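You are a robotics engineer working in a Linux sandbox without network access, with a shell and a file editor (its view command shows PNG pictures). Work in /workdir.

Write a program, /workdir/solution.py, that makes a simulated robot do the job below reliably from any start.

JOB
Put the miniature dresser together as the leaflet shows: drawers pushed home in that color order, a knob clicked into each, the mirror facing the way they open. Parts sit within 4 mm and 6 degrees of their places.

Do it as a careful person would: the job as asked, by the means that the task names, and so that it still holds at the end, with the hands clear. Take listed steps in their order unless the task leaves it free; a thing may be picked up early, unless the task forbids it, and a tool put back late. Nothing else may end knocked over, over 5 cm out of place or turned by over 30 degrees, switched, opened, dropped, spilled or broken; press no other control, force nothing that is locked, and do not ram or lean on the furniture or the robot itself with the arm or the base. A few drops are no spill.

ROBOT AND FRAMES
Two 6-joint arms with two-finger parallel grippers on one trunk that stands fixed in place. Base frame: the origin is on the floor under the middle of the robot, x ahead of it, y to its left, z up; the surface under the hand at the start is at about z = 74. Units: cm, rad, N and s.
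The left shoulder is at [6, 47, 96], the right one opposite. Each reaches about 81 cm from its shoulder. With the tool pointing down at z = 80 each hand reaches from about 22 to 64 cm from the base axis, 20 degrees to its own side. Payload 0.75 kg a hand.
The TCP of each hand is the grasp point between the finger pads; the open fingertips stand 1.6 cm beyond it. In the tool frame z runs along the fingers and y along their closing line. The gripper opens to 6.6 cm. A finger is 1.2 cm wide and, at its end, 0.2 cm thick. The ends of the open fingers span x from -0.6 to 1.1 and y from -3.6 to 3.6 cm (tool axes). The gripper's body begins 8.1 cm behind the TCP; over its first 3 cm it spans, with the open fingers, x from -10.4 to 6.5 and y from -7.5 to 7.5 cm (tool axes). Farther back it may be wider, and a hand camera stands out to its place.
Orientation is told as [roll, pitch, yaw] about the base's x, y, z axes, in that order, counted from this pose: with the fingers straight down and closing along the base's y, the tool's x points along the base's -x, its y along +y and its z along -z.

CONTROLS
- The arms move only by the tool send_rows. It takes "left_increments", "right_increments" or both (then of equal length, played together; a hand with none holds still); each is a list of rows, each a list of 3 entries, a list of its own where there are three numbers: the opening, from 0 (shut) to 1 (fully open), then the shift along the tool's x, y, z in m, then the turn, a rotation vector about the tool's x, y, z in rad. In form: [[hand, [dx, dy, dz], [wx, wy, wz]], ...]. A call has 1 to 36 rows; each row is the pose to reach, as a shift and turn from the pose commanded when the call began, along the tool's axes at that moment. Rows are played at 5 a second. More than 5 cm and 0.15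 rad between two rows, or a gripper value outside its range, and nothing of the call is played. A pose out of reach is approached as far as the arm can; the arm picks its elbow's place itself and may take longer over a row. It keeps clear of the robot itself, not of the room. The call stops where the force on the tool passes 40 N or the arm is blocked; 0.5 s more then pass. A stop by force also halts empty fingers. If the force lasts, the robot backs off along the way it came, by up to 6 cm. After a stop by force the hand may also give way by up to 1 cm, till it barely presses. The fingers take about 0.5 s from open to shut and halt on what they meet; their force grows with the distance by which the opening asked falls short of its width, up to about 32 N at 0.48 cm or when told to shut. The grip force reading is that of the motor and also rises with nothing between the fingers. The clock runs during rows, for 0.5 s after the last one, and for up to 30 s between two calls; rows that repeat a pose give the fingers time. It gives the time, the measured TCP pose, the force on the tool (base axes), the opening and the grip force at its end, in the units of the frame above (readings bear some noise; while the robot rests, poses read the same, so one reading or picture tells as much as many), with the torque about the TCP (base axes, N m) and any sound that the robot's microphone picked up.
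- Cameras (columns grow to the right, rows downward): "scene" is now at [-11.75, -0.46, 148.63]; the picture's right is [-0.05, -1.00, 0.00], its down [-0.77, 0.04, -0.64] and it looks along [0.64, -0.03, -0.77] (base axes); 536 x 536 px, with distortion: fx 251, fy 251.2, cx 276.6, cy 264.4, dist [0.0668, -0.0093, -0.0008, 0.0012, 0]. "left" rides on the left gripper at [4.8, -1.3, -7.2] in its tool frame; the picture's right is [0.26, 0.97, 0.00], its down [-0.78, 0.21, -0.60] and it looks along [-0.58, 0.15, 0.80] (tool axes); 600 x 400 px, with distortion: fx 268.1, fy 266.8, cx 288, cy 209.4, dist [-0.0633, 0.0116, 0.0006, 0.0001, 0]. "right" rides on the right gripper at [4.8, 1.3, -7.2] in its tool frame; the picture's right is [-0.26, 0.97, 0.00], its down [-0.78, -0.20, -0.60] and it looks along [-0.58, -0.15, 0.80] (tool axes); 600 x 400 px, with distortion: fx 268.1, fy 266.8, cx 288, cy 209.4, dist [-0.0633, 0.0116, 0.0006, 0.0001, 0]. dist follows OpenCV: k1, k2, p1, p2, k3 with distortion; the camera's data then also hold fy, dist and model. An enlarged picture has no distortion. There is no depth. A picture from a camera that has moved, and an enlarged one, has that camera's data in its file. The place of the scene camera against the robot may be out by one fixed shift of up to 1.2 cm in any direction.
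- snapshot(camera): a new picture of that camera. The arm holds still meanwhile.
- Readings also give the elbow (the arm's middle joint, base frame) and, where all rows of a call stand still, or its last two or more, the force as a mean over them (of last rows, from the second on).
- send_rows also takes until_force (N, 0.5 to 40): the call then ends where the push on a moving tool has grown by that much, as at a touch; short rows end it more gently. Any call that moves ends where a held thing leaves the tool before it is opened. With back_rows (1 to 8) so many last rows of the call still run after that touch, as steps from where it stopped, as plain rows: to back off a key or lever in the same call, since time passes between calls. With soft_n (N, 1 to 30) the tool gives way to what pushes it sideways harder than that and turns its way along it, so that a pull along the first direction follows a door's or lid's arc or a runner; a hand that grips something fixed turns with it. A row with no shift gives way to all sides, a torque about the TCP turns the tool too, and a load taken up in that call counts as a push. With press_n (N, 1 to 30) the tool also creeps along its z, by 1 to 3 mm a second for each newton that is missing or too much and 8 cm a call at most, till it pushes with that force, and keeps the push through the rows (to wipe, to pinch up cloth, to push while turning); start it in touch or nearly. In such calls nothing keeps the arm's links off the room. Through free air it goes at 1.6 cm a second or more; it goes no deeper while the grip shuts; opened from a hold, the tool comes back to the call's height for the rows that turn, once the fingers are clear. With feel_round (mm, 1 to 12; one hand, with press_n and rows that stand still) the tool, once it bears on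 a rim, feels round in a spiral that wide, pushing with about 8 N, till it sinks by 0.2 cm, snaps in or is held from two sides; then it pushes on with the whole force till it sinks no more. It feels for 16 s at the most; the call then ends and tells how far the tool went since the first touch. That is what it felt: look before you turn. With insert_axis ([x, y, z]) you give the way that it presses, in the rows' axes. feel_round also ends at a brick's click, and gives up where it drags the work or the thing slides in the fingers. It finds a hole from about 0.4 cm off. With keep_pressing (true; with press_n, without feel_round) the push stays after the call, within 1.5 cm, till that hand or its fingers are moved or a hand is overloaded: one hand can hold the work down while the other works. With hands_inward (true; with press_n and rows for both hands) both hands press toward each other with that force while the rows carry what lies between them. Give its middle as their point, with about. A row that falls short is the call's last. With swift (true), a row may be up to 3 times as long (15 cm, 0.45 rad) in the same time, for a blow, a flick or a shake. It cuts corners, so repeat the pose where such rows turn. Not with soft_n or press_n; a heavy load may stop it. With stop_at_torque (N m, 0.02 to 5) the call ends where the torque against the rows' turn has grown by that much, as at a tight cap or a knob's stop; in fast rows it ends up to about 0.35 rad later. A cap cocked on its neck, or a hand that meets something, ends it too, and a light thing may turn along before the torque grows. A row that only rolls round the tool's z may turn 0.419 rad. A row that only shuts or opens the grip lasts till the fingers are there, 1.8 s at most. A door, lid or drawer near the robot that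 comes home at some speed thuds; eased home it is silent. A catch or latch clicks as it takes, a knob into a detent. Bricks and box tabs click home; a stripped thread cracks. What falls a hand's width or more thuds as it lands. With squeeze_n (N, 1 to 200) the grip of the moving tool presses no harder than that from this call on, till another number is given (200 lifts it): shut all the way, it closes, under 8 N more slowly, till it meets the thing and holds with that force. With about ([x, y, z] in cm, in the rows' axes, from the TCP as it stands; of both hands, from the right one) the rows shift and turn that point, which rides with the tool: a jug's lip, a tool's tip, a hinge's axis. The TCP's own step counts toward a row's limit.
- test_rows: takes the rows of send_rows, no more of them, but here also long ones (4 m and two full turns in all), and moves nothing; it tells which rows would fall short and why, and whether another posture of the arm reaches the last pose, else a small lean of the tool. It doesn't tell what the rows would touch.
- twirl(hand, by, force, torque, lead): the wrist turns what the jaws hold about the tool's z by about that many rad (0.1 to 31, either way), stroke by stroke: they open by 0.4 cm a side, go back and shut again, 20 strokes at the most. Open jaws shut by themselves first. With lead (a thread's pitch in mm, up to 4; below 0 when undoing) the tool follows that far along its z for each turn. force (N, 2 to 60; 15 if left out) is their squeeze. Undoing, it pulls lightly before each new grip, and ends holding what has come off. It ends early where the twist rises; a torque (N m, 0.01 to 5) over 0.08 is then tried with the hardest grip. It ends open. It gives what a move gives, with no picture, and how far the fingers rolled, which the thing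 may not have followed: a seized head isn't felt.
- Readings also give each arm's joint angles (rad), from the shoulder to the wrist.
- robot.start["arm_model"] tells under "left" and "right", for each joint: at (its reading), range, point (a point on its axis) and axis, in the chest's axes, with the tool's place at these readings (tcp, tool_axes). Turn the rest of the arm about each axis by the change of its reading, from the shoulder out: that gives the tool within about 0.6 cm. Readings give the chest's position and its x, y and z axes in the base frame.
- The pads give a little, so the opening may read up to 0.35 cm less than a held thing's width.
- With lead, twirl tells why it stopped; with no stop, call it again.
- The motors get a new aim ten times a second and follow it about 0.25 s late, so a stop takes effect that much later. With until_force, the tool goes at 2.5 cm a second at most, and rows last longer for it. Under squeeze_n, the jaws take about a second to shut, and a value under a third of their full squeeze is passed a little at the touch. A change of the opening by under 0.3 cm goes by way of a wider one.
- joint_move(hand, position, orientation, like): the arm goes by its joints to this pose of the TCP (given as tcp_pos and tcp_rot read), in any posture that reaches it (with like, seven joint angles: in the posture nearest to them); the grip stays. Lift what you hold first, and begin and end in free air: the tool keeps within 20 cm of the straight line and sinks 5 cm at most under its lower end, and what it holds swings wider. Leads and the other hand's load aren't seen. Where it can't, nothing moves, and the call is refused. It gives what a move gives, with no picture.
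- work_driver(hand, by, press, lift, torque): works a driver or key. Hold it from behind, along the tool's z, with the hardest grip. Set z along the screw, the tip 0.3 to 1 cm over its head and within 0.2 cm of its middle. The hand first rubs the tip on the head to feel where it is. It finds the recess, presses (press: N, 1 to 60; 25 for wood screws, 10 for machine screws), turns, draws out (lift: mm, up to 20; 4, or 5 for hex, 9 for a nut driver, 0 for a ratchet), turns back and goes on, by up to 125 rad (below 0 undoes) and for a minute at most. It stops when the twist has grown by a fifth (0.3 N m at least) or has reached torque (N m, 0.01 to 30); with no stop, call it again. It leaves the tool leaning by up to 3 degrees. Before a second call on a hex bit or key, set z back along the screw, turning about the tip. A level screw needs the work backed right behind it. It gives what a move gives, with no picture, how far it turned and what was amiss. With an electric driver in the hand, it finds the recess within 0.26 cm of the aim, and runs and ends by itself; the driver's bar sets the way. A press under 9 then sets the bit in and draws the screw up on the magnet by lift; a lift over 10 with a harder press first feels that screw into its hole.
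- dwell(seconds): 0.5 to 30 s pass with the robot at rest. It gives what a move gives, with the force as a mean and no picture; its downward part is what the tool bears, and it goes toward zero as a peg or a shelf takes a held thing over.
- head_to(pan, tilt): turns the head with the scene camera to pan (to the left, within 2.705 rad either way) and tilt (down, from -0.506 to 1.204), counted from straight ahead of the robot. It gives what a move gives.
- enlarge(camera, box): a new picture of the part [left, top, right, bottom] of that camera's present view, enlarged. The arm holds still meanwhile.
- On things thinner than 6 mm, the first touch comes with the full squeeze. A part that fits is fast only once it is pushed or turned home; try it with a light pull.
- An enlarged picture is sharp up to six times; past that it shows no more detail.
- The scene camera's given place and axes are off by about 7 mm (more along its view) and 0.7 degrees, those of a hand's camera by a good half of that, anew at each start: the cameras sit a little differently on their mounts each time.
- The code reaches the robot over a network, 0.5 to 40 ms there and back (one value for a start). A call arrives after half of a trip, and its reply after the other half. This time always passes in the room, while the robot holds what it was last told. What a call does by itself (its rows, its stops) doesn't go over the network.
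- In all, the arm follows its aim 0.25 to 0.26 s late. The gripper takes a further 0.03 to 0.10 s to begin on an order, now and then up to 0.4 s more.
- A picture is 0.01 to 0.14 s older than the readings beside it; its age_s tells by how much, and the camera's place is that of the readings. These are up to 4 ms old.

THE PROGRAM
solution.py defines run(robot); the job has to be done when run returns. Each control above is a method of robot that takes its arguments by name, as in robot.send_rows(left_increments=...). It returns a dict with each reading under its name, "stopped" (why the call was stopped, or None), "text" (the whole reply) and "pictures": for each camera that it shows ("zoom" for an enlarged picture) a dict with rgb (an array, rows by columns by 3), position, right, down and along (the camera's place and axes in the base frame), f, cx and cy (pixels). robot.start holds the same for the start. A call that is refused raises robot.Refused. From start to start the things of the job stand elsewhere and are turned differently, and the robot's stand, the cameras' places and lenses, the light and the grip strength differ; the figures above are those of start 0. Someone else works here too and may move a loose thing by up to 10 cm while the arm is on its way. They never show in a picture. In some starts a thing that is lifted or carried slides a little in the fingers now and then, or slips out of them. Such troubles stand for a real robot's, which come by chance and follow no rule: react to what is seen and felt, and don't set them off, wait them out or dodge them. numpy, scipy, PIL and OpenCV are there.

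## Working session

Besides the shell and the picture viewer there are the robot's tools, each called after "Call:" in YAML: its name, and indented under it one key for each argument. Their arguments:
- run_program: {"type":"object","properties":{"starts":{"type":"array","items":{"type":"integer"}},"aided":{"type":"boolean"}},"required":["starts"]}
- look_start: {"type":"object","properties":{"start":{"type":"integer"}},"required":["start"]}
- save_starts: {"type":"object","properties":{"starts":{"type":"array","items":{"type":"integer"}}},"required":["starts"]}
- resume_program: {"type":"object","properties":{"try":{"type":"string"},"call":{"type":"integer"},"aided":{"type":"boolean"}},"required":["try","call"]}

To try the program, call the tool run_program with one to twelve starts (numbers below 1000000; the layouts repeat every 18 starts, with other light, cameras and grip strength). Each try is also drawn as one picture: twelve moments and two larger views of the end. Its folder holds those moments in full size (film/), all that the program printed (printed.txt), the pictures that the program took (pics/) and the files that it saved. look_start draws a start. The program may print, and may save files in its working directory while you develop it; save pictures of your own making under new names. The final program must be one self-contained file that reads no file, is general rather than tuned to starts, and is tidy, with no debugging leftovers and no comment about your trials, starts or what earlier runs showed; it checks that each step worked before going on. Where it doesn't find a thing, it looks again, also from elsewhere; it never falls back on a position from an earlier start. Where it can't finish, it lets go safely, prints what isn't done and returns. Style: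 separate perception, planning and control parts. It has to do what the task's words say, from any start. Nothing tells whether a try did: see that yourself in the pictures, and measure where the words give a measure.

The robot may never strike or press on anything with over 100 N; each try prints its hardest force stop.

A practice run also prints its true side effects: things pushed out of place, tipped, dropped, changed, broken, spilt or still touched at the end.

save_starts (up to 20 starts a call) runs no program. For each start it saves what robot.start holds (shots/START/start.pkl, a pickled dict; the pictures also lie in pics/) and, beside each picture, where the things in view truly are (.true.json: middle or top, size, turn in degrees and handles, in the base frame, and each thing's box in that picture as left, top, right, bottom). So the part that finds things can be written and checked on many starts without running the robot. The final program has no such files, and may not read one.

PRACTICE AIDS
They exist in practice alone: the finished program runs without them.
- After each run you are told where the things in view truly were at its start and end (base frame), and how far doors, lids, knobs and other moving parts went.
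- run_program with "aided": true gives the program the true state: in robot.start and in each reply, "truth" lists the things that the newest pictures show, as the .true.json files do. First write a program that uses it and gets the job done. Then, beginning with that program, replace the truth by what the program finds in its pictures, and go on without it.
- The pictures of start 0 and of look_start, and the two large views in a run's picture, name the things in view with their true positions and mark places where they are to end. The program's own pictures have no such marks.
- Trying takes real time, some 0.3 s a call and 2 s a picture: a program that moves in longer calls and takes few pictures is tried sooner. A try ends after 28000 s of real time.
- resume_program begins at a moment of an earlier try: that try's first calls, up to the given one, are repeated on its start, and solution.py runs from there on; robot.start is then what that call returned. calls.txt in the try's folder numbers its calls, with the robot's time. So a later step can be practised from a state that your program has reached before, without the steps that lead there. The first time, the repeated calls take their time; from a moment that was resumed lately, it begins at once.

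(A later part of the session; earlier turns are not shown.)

```bash
cd /workdir && cat src/d_finding.py
```

```text
# ======================================================================================
# Perception: colours, and finding the parts
# ======================================================================================

class Palette:
    """Tells how much a colour looks like a material, with the bench top as the white balance."""

    BENCH_RGB = np.array([170.0, 152.0, 105.0])
    # For each material: (log brightness, log red/green, log green/blue) from dark to bright, and the two spreads.
    TONES = {
        BENCH: ([(4.3, 0.14, 0.42), (4.9, 0.11, 0.35), (5.15, 0.10, 0.33)], (0.025, 0.04)),
        MAHOGANY: ([(2.6, 0.7, 0.4), (3.4, 0.62, 0.59), (4.0, 0.48, 0.44), (4.55, 0.38, 0.3)], (0.06, 0.11)),
        OAK: ([(3.1, 0.4, 0.72), (4.0, 0.34, 0.79), (4.8, 0.22, 0.54), (5.1, 0.19, 0.5)], (0.035, 0.07)),
        COPPER: ([(3.5, 0.75, 0.96), (3.9, 0.66, 0.88), (4.45, 0.49, 0.57), (5.2, 0.39, 0.44)], (0.045, 0.08)),
        CREAM: ([(4.2, 0.08, 0.31), (5.4, 0.03, 0.21), (5.7, 0.02, 0.16)], (0.025, 0.04)),
        GREEN: ([(3.3, -0.26, 0.46), (4.3, -0.22, 0.42), (5.4, -0.2, 0.27)], (0.035, 0.06)),
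        TEAL: ([(2.7, -0.75, 0.1), (3.8, -1.0, 0.14), (5.0, -0.82, 0.05)], (0.14, 0.06)),
        BLUE: ([(2.5, -0.2, -0.3), (3.4, -0.44, -0.39), (4.8, -0.45, -0.36)], (0.06, 0.06)),
        ROBOT: ([(2.3, 0.0, 0.07), (4.3, 0.0, 0.07)], (0.07, 0.1)),
        HOLE: ([(2.2, 0.4, 0.15), (3.9, 0.2, 0.3)], (0.5, 0.5)),
        GLASS: ([(4.3, 0.08, 0.32), (5.2, 0.0, 0.18)], (0.06, 0.1)),
        BRASS: ([(3.3, 0.4, 0.8), (5.3, 0.3, 0.6)], (0.2, 0.3)),
        UNKNOWN: ([(2.0, 0.0, 0.0), (6.0, 0.0, 0.0)], (9.0, 9.0)),
    }
    LEVELS = np.arange(2.0, 6.0, 0.05)

    def __init__(self, bench_rgb):
        self.gain = (self.BENCH_RGB / bench_rgb).astype(np.float32)
        self.table = np.zeros((len(self.TONES), len(self.LEVELS), 5), np.float32)
        for material, (knots, spreads) in self.TONES.items():
            levels, reds, greens = np.array(knots).T
            grain = 1.5 / np.exp(self.LEVELS)
            beyond = (self.LEVELS - np.clip(self.LEVELS, levels[0], levels[-1])) / 0.15
            self.table[material] = np.c_[np.interp(self.LEVELS, levels, reds), np.interp(self.LEVELS, levels, greens),
                                         np.hypot(spreads[0], grain), np.hypot(spreads[1], grain), beyond ** 2]

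    def likeness(self, colours, material, tolerance=1.0):
        logs = np.log(colours * self.gain + 8)
        level = np.clip((logs.mean(-1) - self.LEVELS[0]) / 0.05, 0, len(self.LEVELS) - 1).astype(int)
        red, green, red_spread, green_spread, beyond = np.moveaxis(self.table[material, level], -1, 0)
        miss = ((logs[..., 0] - logs[..., 1] - red) / red_spread) ** 2 + ((logs[..., 1] - logs[..., 2] - green) / green_spread) ** 2
        clipped = colours.max(-1) > 246
        miss = np.where(clipped, miss / 6, miss) + np.where(clipped & (material == CREAM), 0, beyond)
        return np.exp(-0.25 * np.maximum(miss / tolerance ** 2 - 2, 0))

    @classmethod
    def of_bench(cls, colours):
        """The palette for a set of colours of which the bench top makes up the largest part."""
        logs = np.log(colours + 8) @ np.array([[1, -1, 0], [0, 1, -1], [0.1, 0.1, 0.1]]).T
        logs, colours = (values[(logs[:, 0] > -0.05) & (logs[:, 1] > 0.1)] for values in (logs, colours))
        if len(logs) < 40:
            return None
        near = np.linalg.norm(logs[::len(logs) // 200 + 1, None] - logs, axis=2) < 0.06
        return cls(np.median(colours[near[near.sum(1).argmax()]], 0))


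def pixel_grid(low, high, step):
    return np.stack(np.meshgrid(np.arange(low[0], high[0], step), np.arange(low[1], high[1], step)), -1).astype(float)


def stitch(pictures):
    """One wide picture from enlarged pictures of the same camera."""
    f = pictures[0]["f"]
    corners = np.array([(np.array([(0, 0), p["rgb"].shape[1::-1]]) - (p["cx"], p["cy"])) * f / p["f"] for p in pictures])
    low, high = np.ceil([corners[:, 0, 0].min(), corners[:, 0, 1].max()]), np.floor([corners[:, 1, 0].max(), corners[:, 1, 1].min()])
    width, height = (high - low).astype(int)
    nearest = np.abs(np.arange(width)[:, None] + low[0] - corners[:, :, 0].mean(1)).argmin(1)
    rgb = np.zeros((height, width, 3), np.uint8)
    for k, p in enumerate(pictures):
        scale = p["f"] / f
        warp = np.c_[np.eye(2) * scale, (low + 0.5) * scale + (p["cx"] - 0.5, p["cy"] - 0.5)]
        tile = cv2.warpAffine(np.asarray(p["rgb"]), warp, (width, height), flags=cv2.INTER_CUBIC | cv2.WARP_INVERSE_MAP, borderMode=cv2.BORDER_REPLICATE)
        rgb[:, nearest == k] = tile[:, nearest == k]
    return {"rgb": rgb, "f": f, "cx": -low[0], "cy": -low[1]}


def resting(shape, up, yaw, spot, level=TABLE):
    """The pose of a shape that rests with its own direction `up` upward and its middle over the spot."""
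    rotation = turn(Z * yaw) @ frame(up, X if abs(up[0]) < 0.5 else Y)[:3, :3].T
    middle = rotation @ shape.centre
    return pose(rotation, (spot[0] - middle[0], spot[1] - middle[1], level - (shape.hull @ rotation[2]).min()))


def holder_places(holder):
    return [holder.world @ shift(x, y, HOLDER_HEIGHT) for x, y in HOLDER_HOLES]


def sliding(node, shifts, yaw, slack=0.02):
    """The freedom of a thing that rests on the bench."""
    return Freedom(node, (shifts, shifts, slack), (5 * slack, 5 * slack, yaw))


def coverage(view, body, scenery):
    """How well the colours suit a body's visible faces, and what share of the body is in sight."""
    pixels, depths = view.project(apply(body.world, body.shape.hull))
    if depths.min() < 1:
        pixels = np.array([(0, 0), view.size])
    low, high = pixels.min(0), pixels.max(0)
    grid = pixel_grid(low, high, max(1.0, math.sqrt(np.prod(high - low) / 500))).reshape(-1, 2)
    eye, rays = view.camera.world[:3, 3], view.rays(grid)
    distance, owner, material, _ = cast(eye, rays, [body])
    whole = (owner == 0).sum()
    shown = np.flatnonzero((owner == 0) & view.inside(grid))
    shown = shown[cast(eye, rays[shown], [other for other in scenery if other is not body])[0] > distance[shown] - 0.05]
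    if len(shown) < 8:
        return 0.0, 0.0
    return float(view.palette.likeness(view.sample(grid[shown, None])[:, 0], material[shown], 1.4).mean()), len(shown) / whole


def quality(fit, body):
    """From 0 to 1: how well edges and colours bear a fitted body out, in the views that show enough of it."""
    scores, weights = [], []
    for view in fit.views:
        (edges, strokes), (colours, shown) = fit.match(body, view), coverage(view, body, fit.scenery)
        if strokes > 2.5 and shown > 0.12:
            scores.append(edges * (0.45 + 0.55 * colours))
            weights.append(strokes * shown)
    return float(np.average(scores, weights=weights)) if scores else None


class Search:
    """Looks in one view for parts whose place is not known, among the things that are."""

    FAIR, SURE = 0.62, 0.72

    def __init__(self, view, scenery):
        self.view, self.scenery = view, scenery

    def seeds(self, shape, count, near=None, reach=None):
        """Pixels with much of a shape's colour that no known thing accounts for, on the bench or near a point."""
        view, stride = self.view, 3
        grid = pixel_grid((0, 0), view.size // stride, 1) * stride + (stride - 1) / 2
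        evidence = np.max([view.material_map(stride, paint) for paint in shape.paints], 0)
        evidence = evidence * (1 - view.material_map(stride, BENCH) * (view.small(stride).max(2) < 246))
        spots = view.on_level(grid.reshape(-1, 2), TABLE + min(shape.radius / 2, 7))
        allowed = (spots[:, 0] > 14) & (spots[:, 0] < 70) & (np.abs(spots[:, 1]) < 62)
        if near is not None:
            allowed &= np.linalg.norm(spots[:, :2] - near[:2], axis=1) < reach + shape.radius
        evidence = evidence * (allowed.reshape(evidence.shape) & (evidence > 0.2))
        ids, eye = np.flatnonzero(evidence), view.camera.world[:3, 3]
        expected = cast(eye, view.rays(grid.reshape(-1, 2)[ids]), self.scenery)[2]
        suits = view.palette.likeness(view.small(stride).reshape(-1, 3)[ids], expected, 1.4)
        evidence.flat[ids] *= np.where(np.isin(expected, (UNKNOWN, BENCH)), 1, 1 - suits)
        if not evidence.any():
            return
        size = shape.radius * view.f / np.median(np.linalg.norm(spots[evidence.ravel() > 0] - eye, axis=1)) / stride
        density = cv2.GaussianBlur(evidence, (0, 0), 0.45 * size)
        if shape.radius < 3:
            density -= cv2.GaussianBlur(evidence, (0, 0), 1.6 * size)
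        for _ in range(count):
            row, column = np.unravel_index(density.argmax(), density.shape)
            if density[row, column] < 0.04:
                return
            yield grid[row, column]
            cv2.circle(density, (int(column), int(row)), int(0.9 * size) + 1, 0, -1)

    def levels(self, shape, seed):
        """The heights that a shape seen at this pixel may rest on."""
        eye = self.view.camera.world[:3, 3]
        rays = self.view.rays(seed + pixel_grid((-1, -1), (2, 2), 1).reshape(-1, 2) * 0.4 * shape.radius * self.view.f / (eye[2] - TABLE))
        distance, owner, material, normal = cast(eye, rays, self.scenery)
        heights = np.round(eye[2] + rays[:, 2] * distance, 1)[(normal[:, 2] > 0.95) & ~np.isin(material, (ROBOT, UNKNOWN, BENCH))]
        return sorted({TABLE, *(height for height in heights if (np.abs(heights - height) < 0.2).sum() > 4)})

    def poses(self, shape, seed, stances):
        """Every resting pose that puts the shape's middle on this pixel, and a knob's places in the holder."""
        for (up, period), level in itertools.product(stances, self.levels(shape, seed)):
            height = apply(resting(shape, up, 0, (0, 0), level), shape.centre)[2]
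            spot = self.view.on_level(seed, height)[0]
            for yaw in range(0, max(period, 1), 15 if shape.radius > 3 else 30):
                yield resting(shape, up, math.radians(yaw), spot, level)
        for holder in (body for body in self.scenery if shape is KNOB and body.shape is HOLDER):
            for place in holder_places(holder):
                if norm(self.view.on_level(seed, place[2, 3] + 1)[0] - place[:3, 3]) < 2.5:
                    yield place

    def plausible(self, part):
        """A factor for a fitted pose: lower where it overlaps another thing, higher in a hole of the holder."""
        others = [body for body in self.scenery if body.shape.pieces[0].material != ROBOT]
        for holder in (body for body in others if part.shape is KNOB and body.shape is HOLDER):
            if part.world[2, 2] > 0.9 and min(norm(place[:3, 3] - part.world[:3, 3]) for place in holder_places(holder)) < 0.3:
                return 1.1
        depth = Obstacles(others).distance(apply(part.world, np.vstack([part.shape.hull, part.shape.centre]))).min()
        return 1.0 if depth > -0.3 else 0.8

    def best(self, part, poses, riders=(), fits=6, extra=()):
        """Sweep the view from each pose, fit the likeliest ones, leave the part at the best and give its quality."""
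        view, bodies, trials = self.view, [part, *riders], []
        scenery = self.scenery + bodies
        for candidate in poses:
            part.put(candidate)
            size = part.shape.radius * view.f / norm(part.middle - view.camera.world[:3, 3])
            outlines = [o for o in (Outline(view, body, scenery, 70) for body in bodies) if len(o.edge) > 3]
            for score, step in sweep(outlines, 0.6 * size + 4, int(np.clip(size / 20, 1, 4)), 2) if outlines else ():
                pixel = view.project(part.middle)[0] + step
                trials.append((score, shift(*(view.on_level(pixel, part.middle[2])[0] - part.middle)) @ candidate, size))
        best = (0.0, part.world)
        for _, candidate, size in sorted(trials, key=lambda trial: -trial[0])[:fits]:
            part.put(candidate)
            reach = int(np.clip(size / 7, 4, 18))
            fit = Fit([view], bodies, [sliding(part, 0.12 * part.shape.radius, 9), *extra], scenery).run((reach, max(4, reach // 2)))
            score = np.mean([quality(fit, body) or 0.0 for body in bodies]) * self.plausible(part)
            best = max(best, (score, part.world), key=lambda entry: entry[0])
            fit.set(0 * fit.values)
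        part.put(best[1])
        return best[0]

    def find(self, part, near=None, reach=None, unusual=False, tries=4):
        """Put the part where the view shows it best; the quality of that, or 0 if it is not to be seen."""
        shape, best = part.shape, (0.0, part.world)
        stances = shape.stances if unusual else shape.stances[:shape.usual]
        for seed in self.seeds(shape, tries, near, reach):
            score = self.best(part, self.poses(shape, seed, stances), fits=5 + len(stances))
            best = max(best, (score, part.world), key=lambda entry: entry[0])
            if score > self.SURE:
                break
        part.put(best[1])
        return best[0]


class Scene:
    """What is known of the things on the bench. Only the things listed in `known` have a place."""

    CELLS = np.stack(np.meshgrid(np.arange(12.5, 68), np.arange(-59.5, 60), indexing="ij"), -1)

    def __init__(self):
        self.bench, self.sill, self.rack, self.holder, self.carcass, self.top, self.mirror = (
            Frame(shift(z=TABLE), None, shape) for shape in (WORKTOP, SILL, RACK, HOLDER, CARCASS, TOP, MIRROR))
        self.shelves = [Frame(np.eye(4), None, SHELF) for _ in GROOVES]
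        self.drawers = [Frame(np.eye(4), None, shape) for shape in DRAWERS]
        self.knobs = [Frame(np.eye(4), None, KNOB) for _ in DRAWERS]
        self.parts = [*self.drawers, self.carcass, self.top, self.holder, *self.shelves, self.mirror, *self.knobs]
        self.known = [self.bench]
        self.bare = np.zeros(self.CELLS.shape[:2], bool)

    def loose(self):
        """The known things that neither a hand nor the carcass holds."""
        return [part for part in self.parts if part in self.known and part.parent is None]

    def family(self, part):
        return [body for body in self.known if body.under(part)]

    def anchors(self):
        return [body for body in self.known if body not in (self.bench, self.sill)]

    def forget(self, part):
        """The part is not where it was thought to be. What was fitted into it is kept with it."""
        part.attach(None)
        self.known = [body for body in self.known if not body.under(part)]

    def remember(self, part):
        self.known += [body for body in self.parts if body.under(part) and body not in self.known]

    def find_rack(self, view, robot):
        """The rack with the shelves and the mirror in it; it also gives a first measure of the camera's place."""
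        upright = spin(Z, -np.pi / 2)
        riders = [self.mirror, *self.shelves]
        for rider, x in zip(riders, RACK_SLOTS):
            rider.parent = self.rack
            rider.local = shift(x, 0, 0.25) @ upright if rider is self.mirror else shift(x, 0, 0.2 + DEPTH / 2) @ upright @ spin(X, -np.pi / 2)
        search = Search(view, self.known + robot)
        for yaws, seed in itertools.product(((0,), range(0, 360, 15)), list(search.seeds(RACK, 5))):
            poses = [resting(RACK, Z, math.radians(yaw), view.on_level(seed, TABLE + 3)[0]) for yaw in yaws]
            if search.best(self.rack, poses, riders, 4, [Freedom(view.camera, 1, 0.7)]) > Search.FAIR:
                self.known += [self.rack, *riders, self.sill]
                self.adjust(view, robot, (14, 7))
                return True
        return False

    def adjust(self, view, robot, reaches=()):
        """Fit the scene camera's place and all resting things together."""
        bodies = self.anchors()
        freedoms = [Freedom(view.camera, 1, 0.7)] + [sliding(body, 1, 2) for body in bodies if body.parent is None]
        Fit([view], bodies, freedoms, self.known + robot).run(reaches).polish()
        self.sill.put(shift(self.rack.middle[0] + SILL_BEHIND_RACK, self.rack.middle[1], TABLE))

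    def check(self, view, robot):
        """Follow the loose parts that have shifted a little, and forget those that the view shows to be gone."""
        for part in self.loose():
            scenery, bodies = self.known + robot, self.family(part)
            if coverage(view, part, [body for body in scenery if not body.under(part)])[1] < 0.3:
                continue
            fit = Fit([view], bodies, [sliding(part, 0.3, 2, 0.03)], scenery).solve()
            score = quality(fit, part)
            if score is None or score < Search.FAIR - 0.1:
                fit.set(0 * fit.values)
                if score is not None:
                    self.forget(part)

    def search(self, view, robot, parts=None, unusual=False):
        """Look for the missing parts; those in front first, as they hide the others."""
        for needed in (Search.SURE, Search.FAIR):
            hopeless = set()
            for part in parts or self.parts:
                if part not in self.known and part.parent is None and part.shape not in hopeless:
                    before = part.world
                    if Search(view, self.known + robot).find(part, unusual=unusual) > needed:
                        self.remember(part)
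                    else:
                        part.put(before)
                        hopeless.add(part.shape)

    def map_bench(self, view, robot):
        """Note where bare bench is to be seen, and where it bears a part that can be taken away."""
        points = np.insert(self.CELLS, 2, TABLE, -1).reshape(-1, 3)
        pixels, eye = view.project(points)[0], view.camera.world[:3, 3]
        shown = view.inside(pixels) & (cast(eye, unit(points - eye), self.known + robot)[2] == BENCH)
        bare = view.palette.likeness(view.sample(pixels[:, None])[:, 0], BENCH, 2.5) > 0.4
        covered = Obstacles([part for part in self.loose() if part is not self.holder]).distance(points + 0.5 * Z) < 2.5
        self.bare |= ((shown & bare) | covered).reshape(self.bare.shape)

    def room_at(self, points):
        """How far these points are, in plan, from anything that is not known to be bare bench."""
        room = cv2.distanceTransform(np.pad(self.bare, 1).astype(np.uint8), cv2.DIST_L2, 5) - 0.5
        cells = np.clip(np.rint(points[..., :2] - self.CELLS[0, 0]).astype(int) + 1, 0, np.array(room.shape) - 1)
        return room[cells[..., 0], cells[..., 1]]
```

```bash
cd /workdir && cat src/e_planning.py
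```

```text
# ======================================================================================
# Planning: free space, grips and moves
# ======================================================================================

CLUTTER_HEIGHT = 7.5
BACK_OFF = 4.5
CHASSIS = Frame(np.eye(4), None, Shape("chassis", [block((-20, 11.5), (-70, 70), (40, 83), ROBOT)]))
MOUNT_TIPS = np.array([(-10.6, y, z) for y in (-2.6, 2.6) for z in (-16, -10)] + [(0, y, -11.2) for y in (-7.7, 7.7)])


def hand_balls(width):
    """The hand as balls (x, y, z, radius) in the tool frame; the fingers are points along their edges."""
    sections = np.vstack([(1.65, -0.35, 1.0, 0.0, 0.25), FINGER_SECTIONS[1:]])[::-1]
    balls = []
    for z in (1.65, 0.8, 0.0, -1.0, -2.0, -3.2, -4.6, -6.2):
        low, high, inner, outer = (np.interp(z, sections[:, 0], sections[:, k]) for k in range(1, 5))
        balls += [(x, side * (width / 2 + y), z, 0) for side in (-1, 1)
                  for x, y in ((low, inner), (high, inner), (low, outer), (high, outer), ((low + high) / 2, outer))]
    balls += [(0, y, -10, 2.3) for y in (-6, -4, 4, 6)] + [(x, y, -10, 2.3) for x in (-1.5, 1.5) for y in (-2, 0, 2)]
    balls += [(0, 0, z, 4.2) for z in (-13.5, -17, -20)]
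    balls += [(x, y, z, 2.5) for x, z in ((-5.5, -12.5), (-8.6, -11.8), (-8.6, -14.2), (4.7, -9)) for y in (-1.2, 1.2)]
    return np.array(balls, float)


def arm_balls(model, postures, carried):
    """Centres (..., n, 3) and radii of the balls that ride on the tool, followed by those of the forearm."""
    elbow, wrist, tool, _ = model.links(postures)
    riding = np.einsum("...ij,nj->...ni", tool[..., :3, :3], carried[:, :3]) + tool[..., None, :3, 3]
    forearm = elbow[..., None, :] + np.linspace(0, 0.87, 8)[:, None] * (wrist - elbow)[..., None, :]
    return np.concatenate([riding, forearm], -2), np.r_[carried[:, 3], np.full(8, 4.0)]


def skin(bodies, spacing=2.4):
    """Points all over the boxes of some bodies."""
    points = []
    for body in bodies:
        for low, high in body.shape.boxes:
            counts = np.ceil((high - low) / spacing).astype(int) + 1
            grid = np.stack(np.meshgrid(*(np.linspace(a, b, n) for a, b, n in zip(low, high, counts))), -1).reshape(-1, 3)
            points.append(apply(body.world, grid[((grid == low) | (grid == high)).any(1)]))
    points = np.vstack(points)
    return points[np.unique(np.rint(points / (0.3 * spacing)), axis=0, return_index=True)[1]]


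def strain(model, postures):
    """A cost that is near 0 for easy postures, rises toward the joints' limits and is infinite beyond them."""
    margin = np.minimum(postures - JOINT_LOW, JOINT_HIGH - postures)
    elbow, wrist, tool, _ = model.links(postures)
    tips = np.einsum("...ij,nj->...ni", tool[..., :3, :3], MOUNT_TIPS) + (tool[..., :3, 3] - wrist)[..., None, :]
    back = unit(elbow - wrist)[..., None, :]
    apart = np.linalg.norm(tips - back * np.maximum((tips * back).sum(-1, keepdims=True), 0), axis=-1).min(-1)
    cost = 2 * np.exp(-np.maximum(margin, 0) / (0.1, 0.1, 0.2, 0.1, 0.15, 0.1)).sum(-1) + np.exp(-np.maximum(apart - 4, 0))
    return np.where((margin > 0).all(-1) & (apart > 4), cost, np.inf)


class Space:
    """The room that one arm has among some bodies and the other arm, with a finger opening and perhaps a load."""

    def __init__(self, model, bodies, width, other=None, load=None):
        self.model, self.other = model, other
        self.obstacles = Obstacles([*bodies, CHASSIS])
        self.carried = hand_balls(width)
        if load is not None:
            self.carried = np.vstack([self.carried, np.insert(load, 3, 0, 1)])

    def clearance(self, postures):
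        centres, radii = arm_balls(self.model, postures, self.carried)
        nearest = (self.obstacles.distance(centres) - radii).min(-1)
        if self.other is not None:
            for centre, radius in zip(*self.other):
                if np.linalg.norm(np.clip(centre, centres.min((0, 1)), centres.max((0, 1))) - centre) < 14:
                    nearest = np.minimum(nearest, (np.linalg.norm(centres - centre, axis=-1) - radii).min(-1) - radius - 1)
        return nearest

    def dense(self, corners, step=3.0, turn_step=0.115):
        """Postures along straight joint moves through the corners, near enough together to be rows."""
        path = [corners[0]]
        for start, end in zip(corners, corners[1:]):
            shares = np.linspace(0, 1, 25)
            tools = self.model.tool(start + shares[:, None] * (end - start))
            cosines = (np.einsum("nij,nij->n", tools[1:, :3, :3], tools[:-1, :3, :3]) - 1) / 2
            lengths = np.maximum(np.linalg.norm(np.diff(tools[:, :3, 3], axis=0), axis=1) / step, np.arccos(np.clip(cosines, -1, 1)) / turn_step)
            lengths = np.r_[0, np.cumsum(np.maximum(lengths, np.abs(end - start).max() / 24 / 0.2) + 1e-6)]
            marks = np.linspace(0, lengths[-1], math.ceil(lengths[-1]) + 1)[1:]
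            path += list(start + np.interp(marks, lengths, shares)[:, None] * (end - start))

    def free(self, path, ends, margin):
        """Whether a path keeps the margin, and stays above low clutter, except as it leaves and nears its ends."""
        if not np.isfinite(strain(self.model, path[1:])).all():
            return False
        tools = self.model.tool(path)
        away = [np.linalg.norm(tools[:, :3, 3] - tools[k, :3, 3], axis=1) for k in (0, -1)]
        aside = np.min([np.linalg.norm(tools[:, :2, 3] - tools[k, :2, 3], axis=1) for k in (0, -1)], 0)
        lowest = (tools[:, 2, :3] @ self.carried[:, :3].T - self.carried[:, 3]).min(1) + tools[:, 2, 3]
        if ((lowest < TABLE + CLUTTER_HEIGHT) & (aside > 4)).any():
            return False
        needed = np.minimum(margin, np.minimum(*(end - 0.2 + 0.15 * distance for end, distance in zip(ends, away))))
        return all((self.clearance(path[k::3]) >= needed[k::3]).all() for k in range(min(3, len(path))))

    def raised(self, posture):
        """Postures above and behind this one."""
        tool = self.model.tool(posture)
        inward = unit((self.model.shoulder - tool[:3, 3]) * (1, 1, 0))
        steps = [Z * 5, Z * 10, Z * 16, -tool[:3, 2] * 6, -tool[:3, 2] * 12, Z * 10 + inward * 4, Z * 18 + inward * 8, Z * 26 + inward * 12]
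        postures, reached = self.model.solve(np.array([shift(*step) @ tool for step in steps]))
        return [q for q in postures[reached] if np.abs(q - posture).max() < 1.2]

    def route(self, start, goal):
        """A free path of postures from start to goal, or None."""
        ends = self.clearance(np.array([start, goal]))
        options = [[q for q in (start, a, b, goal) if q is not None]
                   for a in [None, *self.raised(start)] for b in [None, *self.raised(goal)]]
        random = np.random.default_rng(0)
        for corners in [options[k] for k in random.integers(len(options), size=160)]:
            middle = (corners[1] + corners[-2]) / 2 + random.normal((0, -0.3, 0, 0, 0, 0), (0.3, 0.25, 0.3, 0.4, 0.4, 0.4))
            options.append(corners[:len(corners) // 2] + [middle] + corners[len(corners) // 2:])
        options.sort(key=lambda corners: np.linalg.norm(np.diff(corners, axis=0) * (1, 1, 1, 0.4, 0.5, 0.3), axis=1).sum() + 0.15 * len(corners))
        for margin in (2.5, 1.3):
            for corners in options:
                path = self.dense(corners)
                if self.free(path, ends, margin):
                    return path
        return None

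    def straight(self, tools):
        """The postures for a row of tool poses, or None if the arm cannot run through them."""
        postures, reached = self.model.solve(np.array(tools))
        smooth = len(tools) < 2 or np.abs(np.diff(postures, axis=0)).max() < 0.6
        return postures if reached.all() and smooth and np.isfinite(strain(self.model, postures)).all() else None


class Grip:
    """A way to hold a part: the tool's pose in the part's frame, the width held and the opening to come with."""

    def __init__(self, tool, width, opening, cost):
        self.tool, self.width, self.opening, self.cost = tool, width, opening, cost


def pinches(spots, closing, approach, tilts, width, opening, depth=0.7, view=0.4, cost=0.0):
    """Grips at these spots, leaning about the closing line. `view` is the cost of having the camera on the lower side."""
    grips = []
    for spot, tilt, side in itertools.product(spots, np.radians(tilts), (-1, 1)):
        along = turn(closing * tilt) @ approach
        tool = frame(along, np.cross(side * closing, along))
        tool[:3, 3] = spot - tool[:3, :3] @ (PINCH[0], 0, PINCH[2] - depth)
        lower = np.sign(round(tool[:3, 0] @ approach, 3))
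        grips.append(Grip(tool, width, opening, cost + 0.8 * tilt ** 2 + 0.5 * (abs(view) + view * lower)))
    return grips


def grips_of(shape):
    """All the ways in which a part of this shape may be held, but for its symmetry."""
    some, many = range(-45, 46, 15), range(-70, 71, 10)
    if shape is SHELF:
        return pinches([(0, 1.3 - DEPTH / 2, 0)], Z, Y, range(-40, 41, 10), 0.5, 2.2)
    if shape is KNOB:
        return pinches([(0, 0, 1.15)], X, -Z, many, 1.7, 3.4, 0.5, -0.6)
    if shape is TOP:
        return pinches([(0, BOSS_Y, 1.6)], Y, -Z, range(-50, 51, 10), 2.3, 4.2, 0.4)
    if shape is MIRROR:
        return pinches([(0, 0, 6.6)], Y, -Z, many, 0.75, 2.6) + pinches([(0, 0, 4.63)], X, -Z, many, 5.8, 6.6, 0.3, cost=2)
    if shape is CARCASS:
        walls = (-5.86, 5.86)
        return (pinches([(x, FRONT + 1.5, z) for x in walls for z in BAYS[1:3]], X, Y, some, 0.88, 3.0, view=0)
                + pinches([(x, 0, CROWN - 1.5) for x in walls], X, -Z, some, 0.88, 3.0, view=0)
                + pinches([(0, BACK + 0.25, CROWN - 1.5)], Y, -Z, some, 0.5, 2.6, view=0))
    return pinches([(0, 0.55, 0)], Z, Y, range(-40, 41, 10), 4.0, 5.8, 0.5)


def twins_of(shape):
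    """The turns that leave a shape as it is."""
    if shape is SHELF:
        return np.array([np.eye(4)] + [spin(axis, np.pi) for axis in (X, Y, Z)])
    if shape is KNOB:
        return np.array([spin(Z, angle) for angle in np.arange(16) * np.pi / 8])
    return np.eye(4)[None]


class Place:
    """A pose for a part. It gets there, and away, by a vertical stroke of this length."""

    def __init__(self, world, stroke, cost=0.0):
        self.world, self.stroke, self.cost = world, stroke, cost


class Seat:
    """Where a part is to sit in another, reached from above. `depth` is the way from the first touch to there."""

    def __init__(self, base, world, shape, depth):
        self.frame, self.depth, self.base = Frame(inverse(base.world) @ world, base), depth, base
        while self.base.parent is not None:
            self.base = self.base.parent
        out = np.rint(world[2, :3])
        self.tip = frame(out, X, out * (shape.hull @ out).min())

    def pose(self, height, x=0.0, y=0.0, yaw=0.0, tilt=0.0):
        """The part's pose with its tip this high over the seat; x runs along the part's width."""
        return self.frame.world @ self.tip @ shift(x, y, height) @ spin(Z, yaw) @ spin(Y, tilt) @ inverse(self.tip)

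    def offset(self, part):
        """Shift and turn of a part's tip from its seated pose."""
        return difference(inverse(self.frame.world @ self.tip) @ part.world @ self.tip, np.eye(4))


class Move:
    """One pick and place. The poses are those twins of the part's poses that the grip refers to."""

    def __init__(self, arm, grip, start, place, end, last):
        self.arm, self.grip, self.start, self.place, self.end, self.last = arm, grip, start, place, end, last


class MovePlanner:
    """Chooses arm and grip for bringing a part to one of some places, by way of other places if need be."""

    REGRIP = 4.0
    WEIGHT = {CARCASS: 0.4}

    def __init__(self, scene, arms, part, grips=None):
        self.part, self.arms, self.twins = part, arms, twins_of(part.shape)
        self.family = scene.family(part) or [part]
        self.others = [body for body in scene.known if body not in self.family]
        own = Obstacles(self.family)
        self.grips = []
        for grip in grips or grips_of(part.shape):
            balls = hand_balls(grip.opening)
            if (own.distance(apply(part.world @ grip.tool, balls[:, :3])) - balls[:, 3]).min() > 0.05:
                self.grips.append(grip)
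        self.tools = np.array([grip.tool for grip in self.grips])

    def postures(self, place):
        """Postures at the grip, backed off and lifted: (arm, grip, twin, 3, 6)."""
        tools = (place.world @ self.twins)[None] @ self.tools[:, None]
        stages = np.stack([tools, tools @ shift(z=-BACK_OFF), shift(z=place.stroke) @ tools], -3)
        return np.array([arm.model.solve(stages)[0] for arm in self.arms])

    def reach_costs(self, place):
        postures = self.postures(place)
        costs = np.array([strain(arm.model, q).max(-1) for arm, q in zip(self.arms, postures)])
        costs[np.ptp(postures, axis=-2).max(-1) > 1.0] = np.inf
        if self.part.shape in self.WEIGHT:
            tools, middle = place.world @ self.tools, apply(place.world, (0, 0.8, 12))
            lever = np.abs((np.cross(middle - tools[:, :3, 3], Z) * tools[:, :3, 1]).sum(1))
            costs += np.where(lever < 7, 0.02 * lever ** 2, np.inf)[:, None]
        return costs

    def room_costs(self, place, costs):
        """The reach costs, with those of tight or blocked grips raised."""
        postures = self.postures(place)
        for a, arm in enumerate(self.arms):
            for opening in {grip.opening for grip in self.grips}:
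                chosen = np.isfinite(costs[a]) & np.array([grip.opening == opening for grip in self.grips])[:, None]
                if chosen.any():
                    room = Space(arm.model, self.others, opening).clearance(postures[a][chosen].reshape(-1, 6)).reshape(-1, 3).min(1)
                    costs[a][chosen] += np.where(room > 0.08, 1.5 * np.exp(-np.maximum(room, 0) / 0.5), np.inf)
        return costs

    def moves(self, goals, stops=(), lift=3.0):
        """The first moves of the best plans, best first."""
        places = [Place(self.part.world, lift), *goals, *stops]
        full = np.array([self.reach_costs(place) for place in places])
        extra = np.array([place.cost for place in places])
        grip_costs = np.tile([grip.cost for grip in self.grips], len(self.arms))
        is_goal, checked = np.array([place in goals for place in places]), set()
        while True:
            table = full.min(-1).reshape(len(places), -1)
            remaining, rounds = np.where(is_goal, extra, np.inf), []
            for _ in range(3 if stops else 1):
                arrival = table + remaining[:, None]
                arrival[0] = np.inf
                totals = table + arrival.min(0) + grip_costs
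                rounds.append((totals.argmin(1), arrival.argmin(0)))
                remaining = np.where(is_goal, extra, totals.min(1) + self.REGRIP + extra)
            if not np.isfinite(remaining[0]):
                return
            chain = [0]
            for best_grip, best_place in reversed(rounds):
                if not is_goal[chain[-1]]:
                    chain.append(best_place[best_grip[chain[-1]]])
            if set(chain) <= checked:
                a, g = divmod(rounds[-1][0][0], len(self.grips))
                start, end = (places[k].world @ self.twins[full[k, a, g].argmin()] for k in chain[:2])
                yield Move(self.arms[a], self.grips[g], start, places[chain[1]], end, bool(is_goal[chain[1]]))
                full[chain[1], a, g] = np.inf
            for k in set(chain) - checked:
                full[k] = self.room_costs(places[k], full[k])
                checked.add(k)


def swing(space, hull, grip, start, end):
    """Tool poses that carry the carcass low over the bench between two resting poses, never face down; or None."""
    random = np.random.default_rng(0)
    whole = turn_vector(end[:3, :3] @ start[:3, :3].T)
    turns = [whole] + [whole - 2 * np.pi * unit(whole)] * (norm(whole) > 2.2)
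    first, final = (apply(matrix, CARCASS.centre)[:2] for matrix in (start, end))
    plans = [(0.3 * height + 0.1 * norm(aside) + abs(share - 0.5), vector, height, (first + final) / 2 + aside, share)
             for vector in turns for height in (2.0, 4.0, 7.0, 11.0)
             for aside, share in [(np.zeros(2), 0.5), *zip(random.normal(0, 6, (40, 2)), random.choice([0, 0.15, 0.35, 0.5, 0.65, 0.85, 1], 40))]]
    for _, vector, height, via, share in sorted(plans, key=lambda plan: plan[0]):
        keys = np.array([(*first, 0, 0), (*first, 0, height), (*via, share, height), (*final, 1, height), (*final, 1, 2.0)])
        poses = []
        for a, b in zip(keys, keys[1:]):
            count = math.ceil(max(norm(b[:2] - a[:2]) / 1.6, abs(b[3] - a[3]) / 1.0, abs(b[2] - a[2]) * norm(vector) / 0.08))
            for x, y, done, lifted in np.linspace(a, b, count + 1)[1:]:
                rotation = turn(vector * done) @ start[:3, :3]
                middle = rotation @ CARCASS.centre
                poses.append(pose(rotation, (x - middle[0], y - middle[1], TABLE + lifted - (hull @ rotation[2]).min())))
        poses = np.array(poses)
        postures = space.straight(poses @ grip.tool)
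        if postures is not None and (poses[:, 2, 1] < max(0.06, start[2, 1] + 0.01)).all():
            needed = np.minimum(1.2, space.clearance(postures[:1])[0] - 0.3 + 0.2 * np.arange(len(poses)))
            if all((space.clearance(postures[k::4]) > needed[k::4]).all() for k in range(min(4, len(poses)))):
                return poses
    return None


def viewpoints(space, mount, target, distances=(16, 21, 27)):
    """Free postures from which the hand's camera sees a point in the upper half of its picture, easiest first."""
    tools = []
    aim = turn(X * -0.25)
    for distance, rise, bearing, roll in itertools.product(distances, (45, 62, 80), range(0, 360, 30), range(0, 360, 45)):
        rise, bearing, roll = np.radians([rise, bearing, roll])
        sight = -np.array([math.cos(rise) * math.cos(bearing), math.cos(rise) * math.sin(bearing), math.sin(rise)])
        tools.append(frame(sight, np.cross(sight, Z), target - distance * sight) @ spin(Z, roll) @ pose(aim) @ inverse(mount))
    postures = space.model.solve(np.array(tools))[0]
    costs = strain(space.model, postures) + 0.1 * np.abs(postures[:, [3, 5]]).sum(1)
    order = np.argsort(costs)[:min(240, np.isfinite(costs).sum())]
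    return postures[order][space.clearance(postures[order]) > 3.0] if len(order) else postures[:0]


class Site:
    """The strip of bench where the dresser is built. It faces the robot there, or lies with its feet toward it."""

    LENGTH, WIDTH = 26.0, 14.0

    def __init__(self, x, y):
        self.start = np.array([x, y], float)

    def lying(self, shape):
        return resting(shape, shape.stances[1][0], -np.pi / 2, self.start + (CARCASS.centre[2], 0))

    def standing(self, along, yaw=0.0):
        return resting(CARCASS, Z, yaw - np.pi / 2, self.start + (along, 0))

    def distance(self, points):
        outside = np.abs(points[..., :2] - self.start - (self.LENGTH / 2, 0)) - (self.LENGTH / 2, self.WIDTH / 2)
        return np.linalg.norm(np.maximum(outside, 0), axis=-1)

    def blockers(self, scene):
        """The loose parts that have to make way."""
        return [part for part in scene.loose() if (part in scene.drawers or part in scene.knobs)
                and self.distance(skin([part], 1.0)).min() < 1.8]

    @classmethod
    def choose(cls, scene, arms):
        """The site that the arms reach best and that takes the least clearing."""
        fixtures = skin([body for body in (scene.rack, scene.holder, scene.top) if body in scene.known])
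        planners = [MovePlanner(scene, arms, Frame(np.eye(4), None, shape)) for shape in (SHELF, DRAWERS[0])]
        best = (np.inf, None)
        for x, y in itertools.product(np.arange(19.0, 33), np.arange(-14.0, 18)):
            site = cls(x, y)
            near_end = np.c_[np.full(5, x), y + np.linspace(-7, 7, 5)]
            if site.distance(fixtures).min() < 1.8 or x + cls.LENGTH > scene.sill.world[0, 3] - 1 or scene.room_at(near_end).min() < 2.5:
                continue
            lying = site.lying(CARCASS)
            far_seats = (Place(lying @ SHELF_SEATS[-1], 10), Place(lying @ DRAWER_SEATS[0], 10))
            cost = 2.0 * len(site.blockers(scene))
            for planner, side, seat in zip(planners, (1, 0), far_seats):
                cost += min(9, (planner.reach_costs(seat)[side].min(-1) + [grip.cost for grip in planner.grips]).min())
            best = min(best, (cost, site), key=lambda entry: entry[0])
        return best[1]


def free_places(scene, part, site, count=60):
    """Places on the bare bench, off the site, where a part can rest in its usual stance."""
    shape, random = part.shape, np.random.default_rng(0)
    others = Obstacles([body for body in scene.known if not body.under(part) and body is not scene.bench])
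    points, places = apply(inverse(part.world), skin([part])), []
    for x, y in scene.CELLS[::2, ::2][scene.room_at(scene.CELLS[::2, ::2]) > 2.5]:
        for yaw in random.uniform(-np.pi, np.pi) + np.arange(4) * np.pi / 2:
            world = resting(shape, shape.stances[0][0], yaw, (x, y))
            there = apply(world, points)
            if site.distance(there).min() > 2.5 and scene.room_at(there).min() > 1.4:
                room = others.distance(there).min()
                if room > 2:
                    places.append(Place(world, 3.0, 3 * math.exp(-room / 2.5) + 0.03 * norm(world[:3, 3] - part.middle)))
    return sorted(places, key=lambda place: place.cost)[:count]
```

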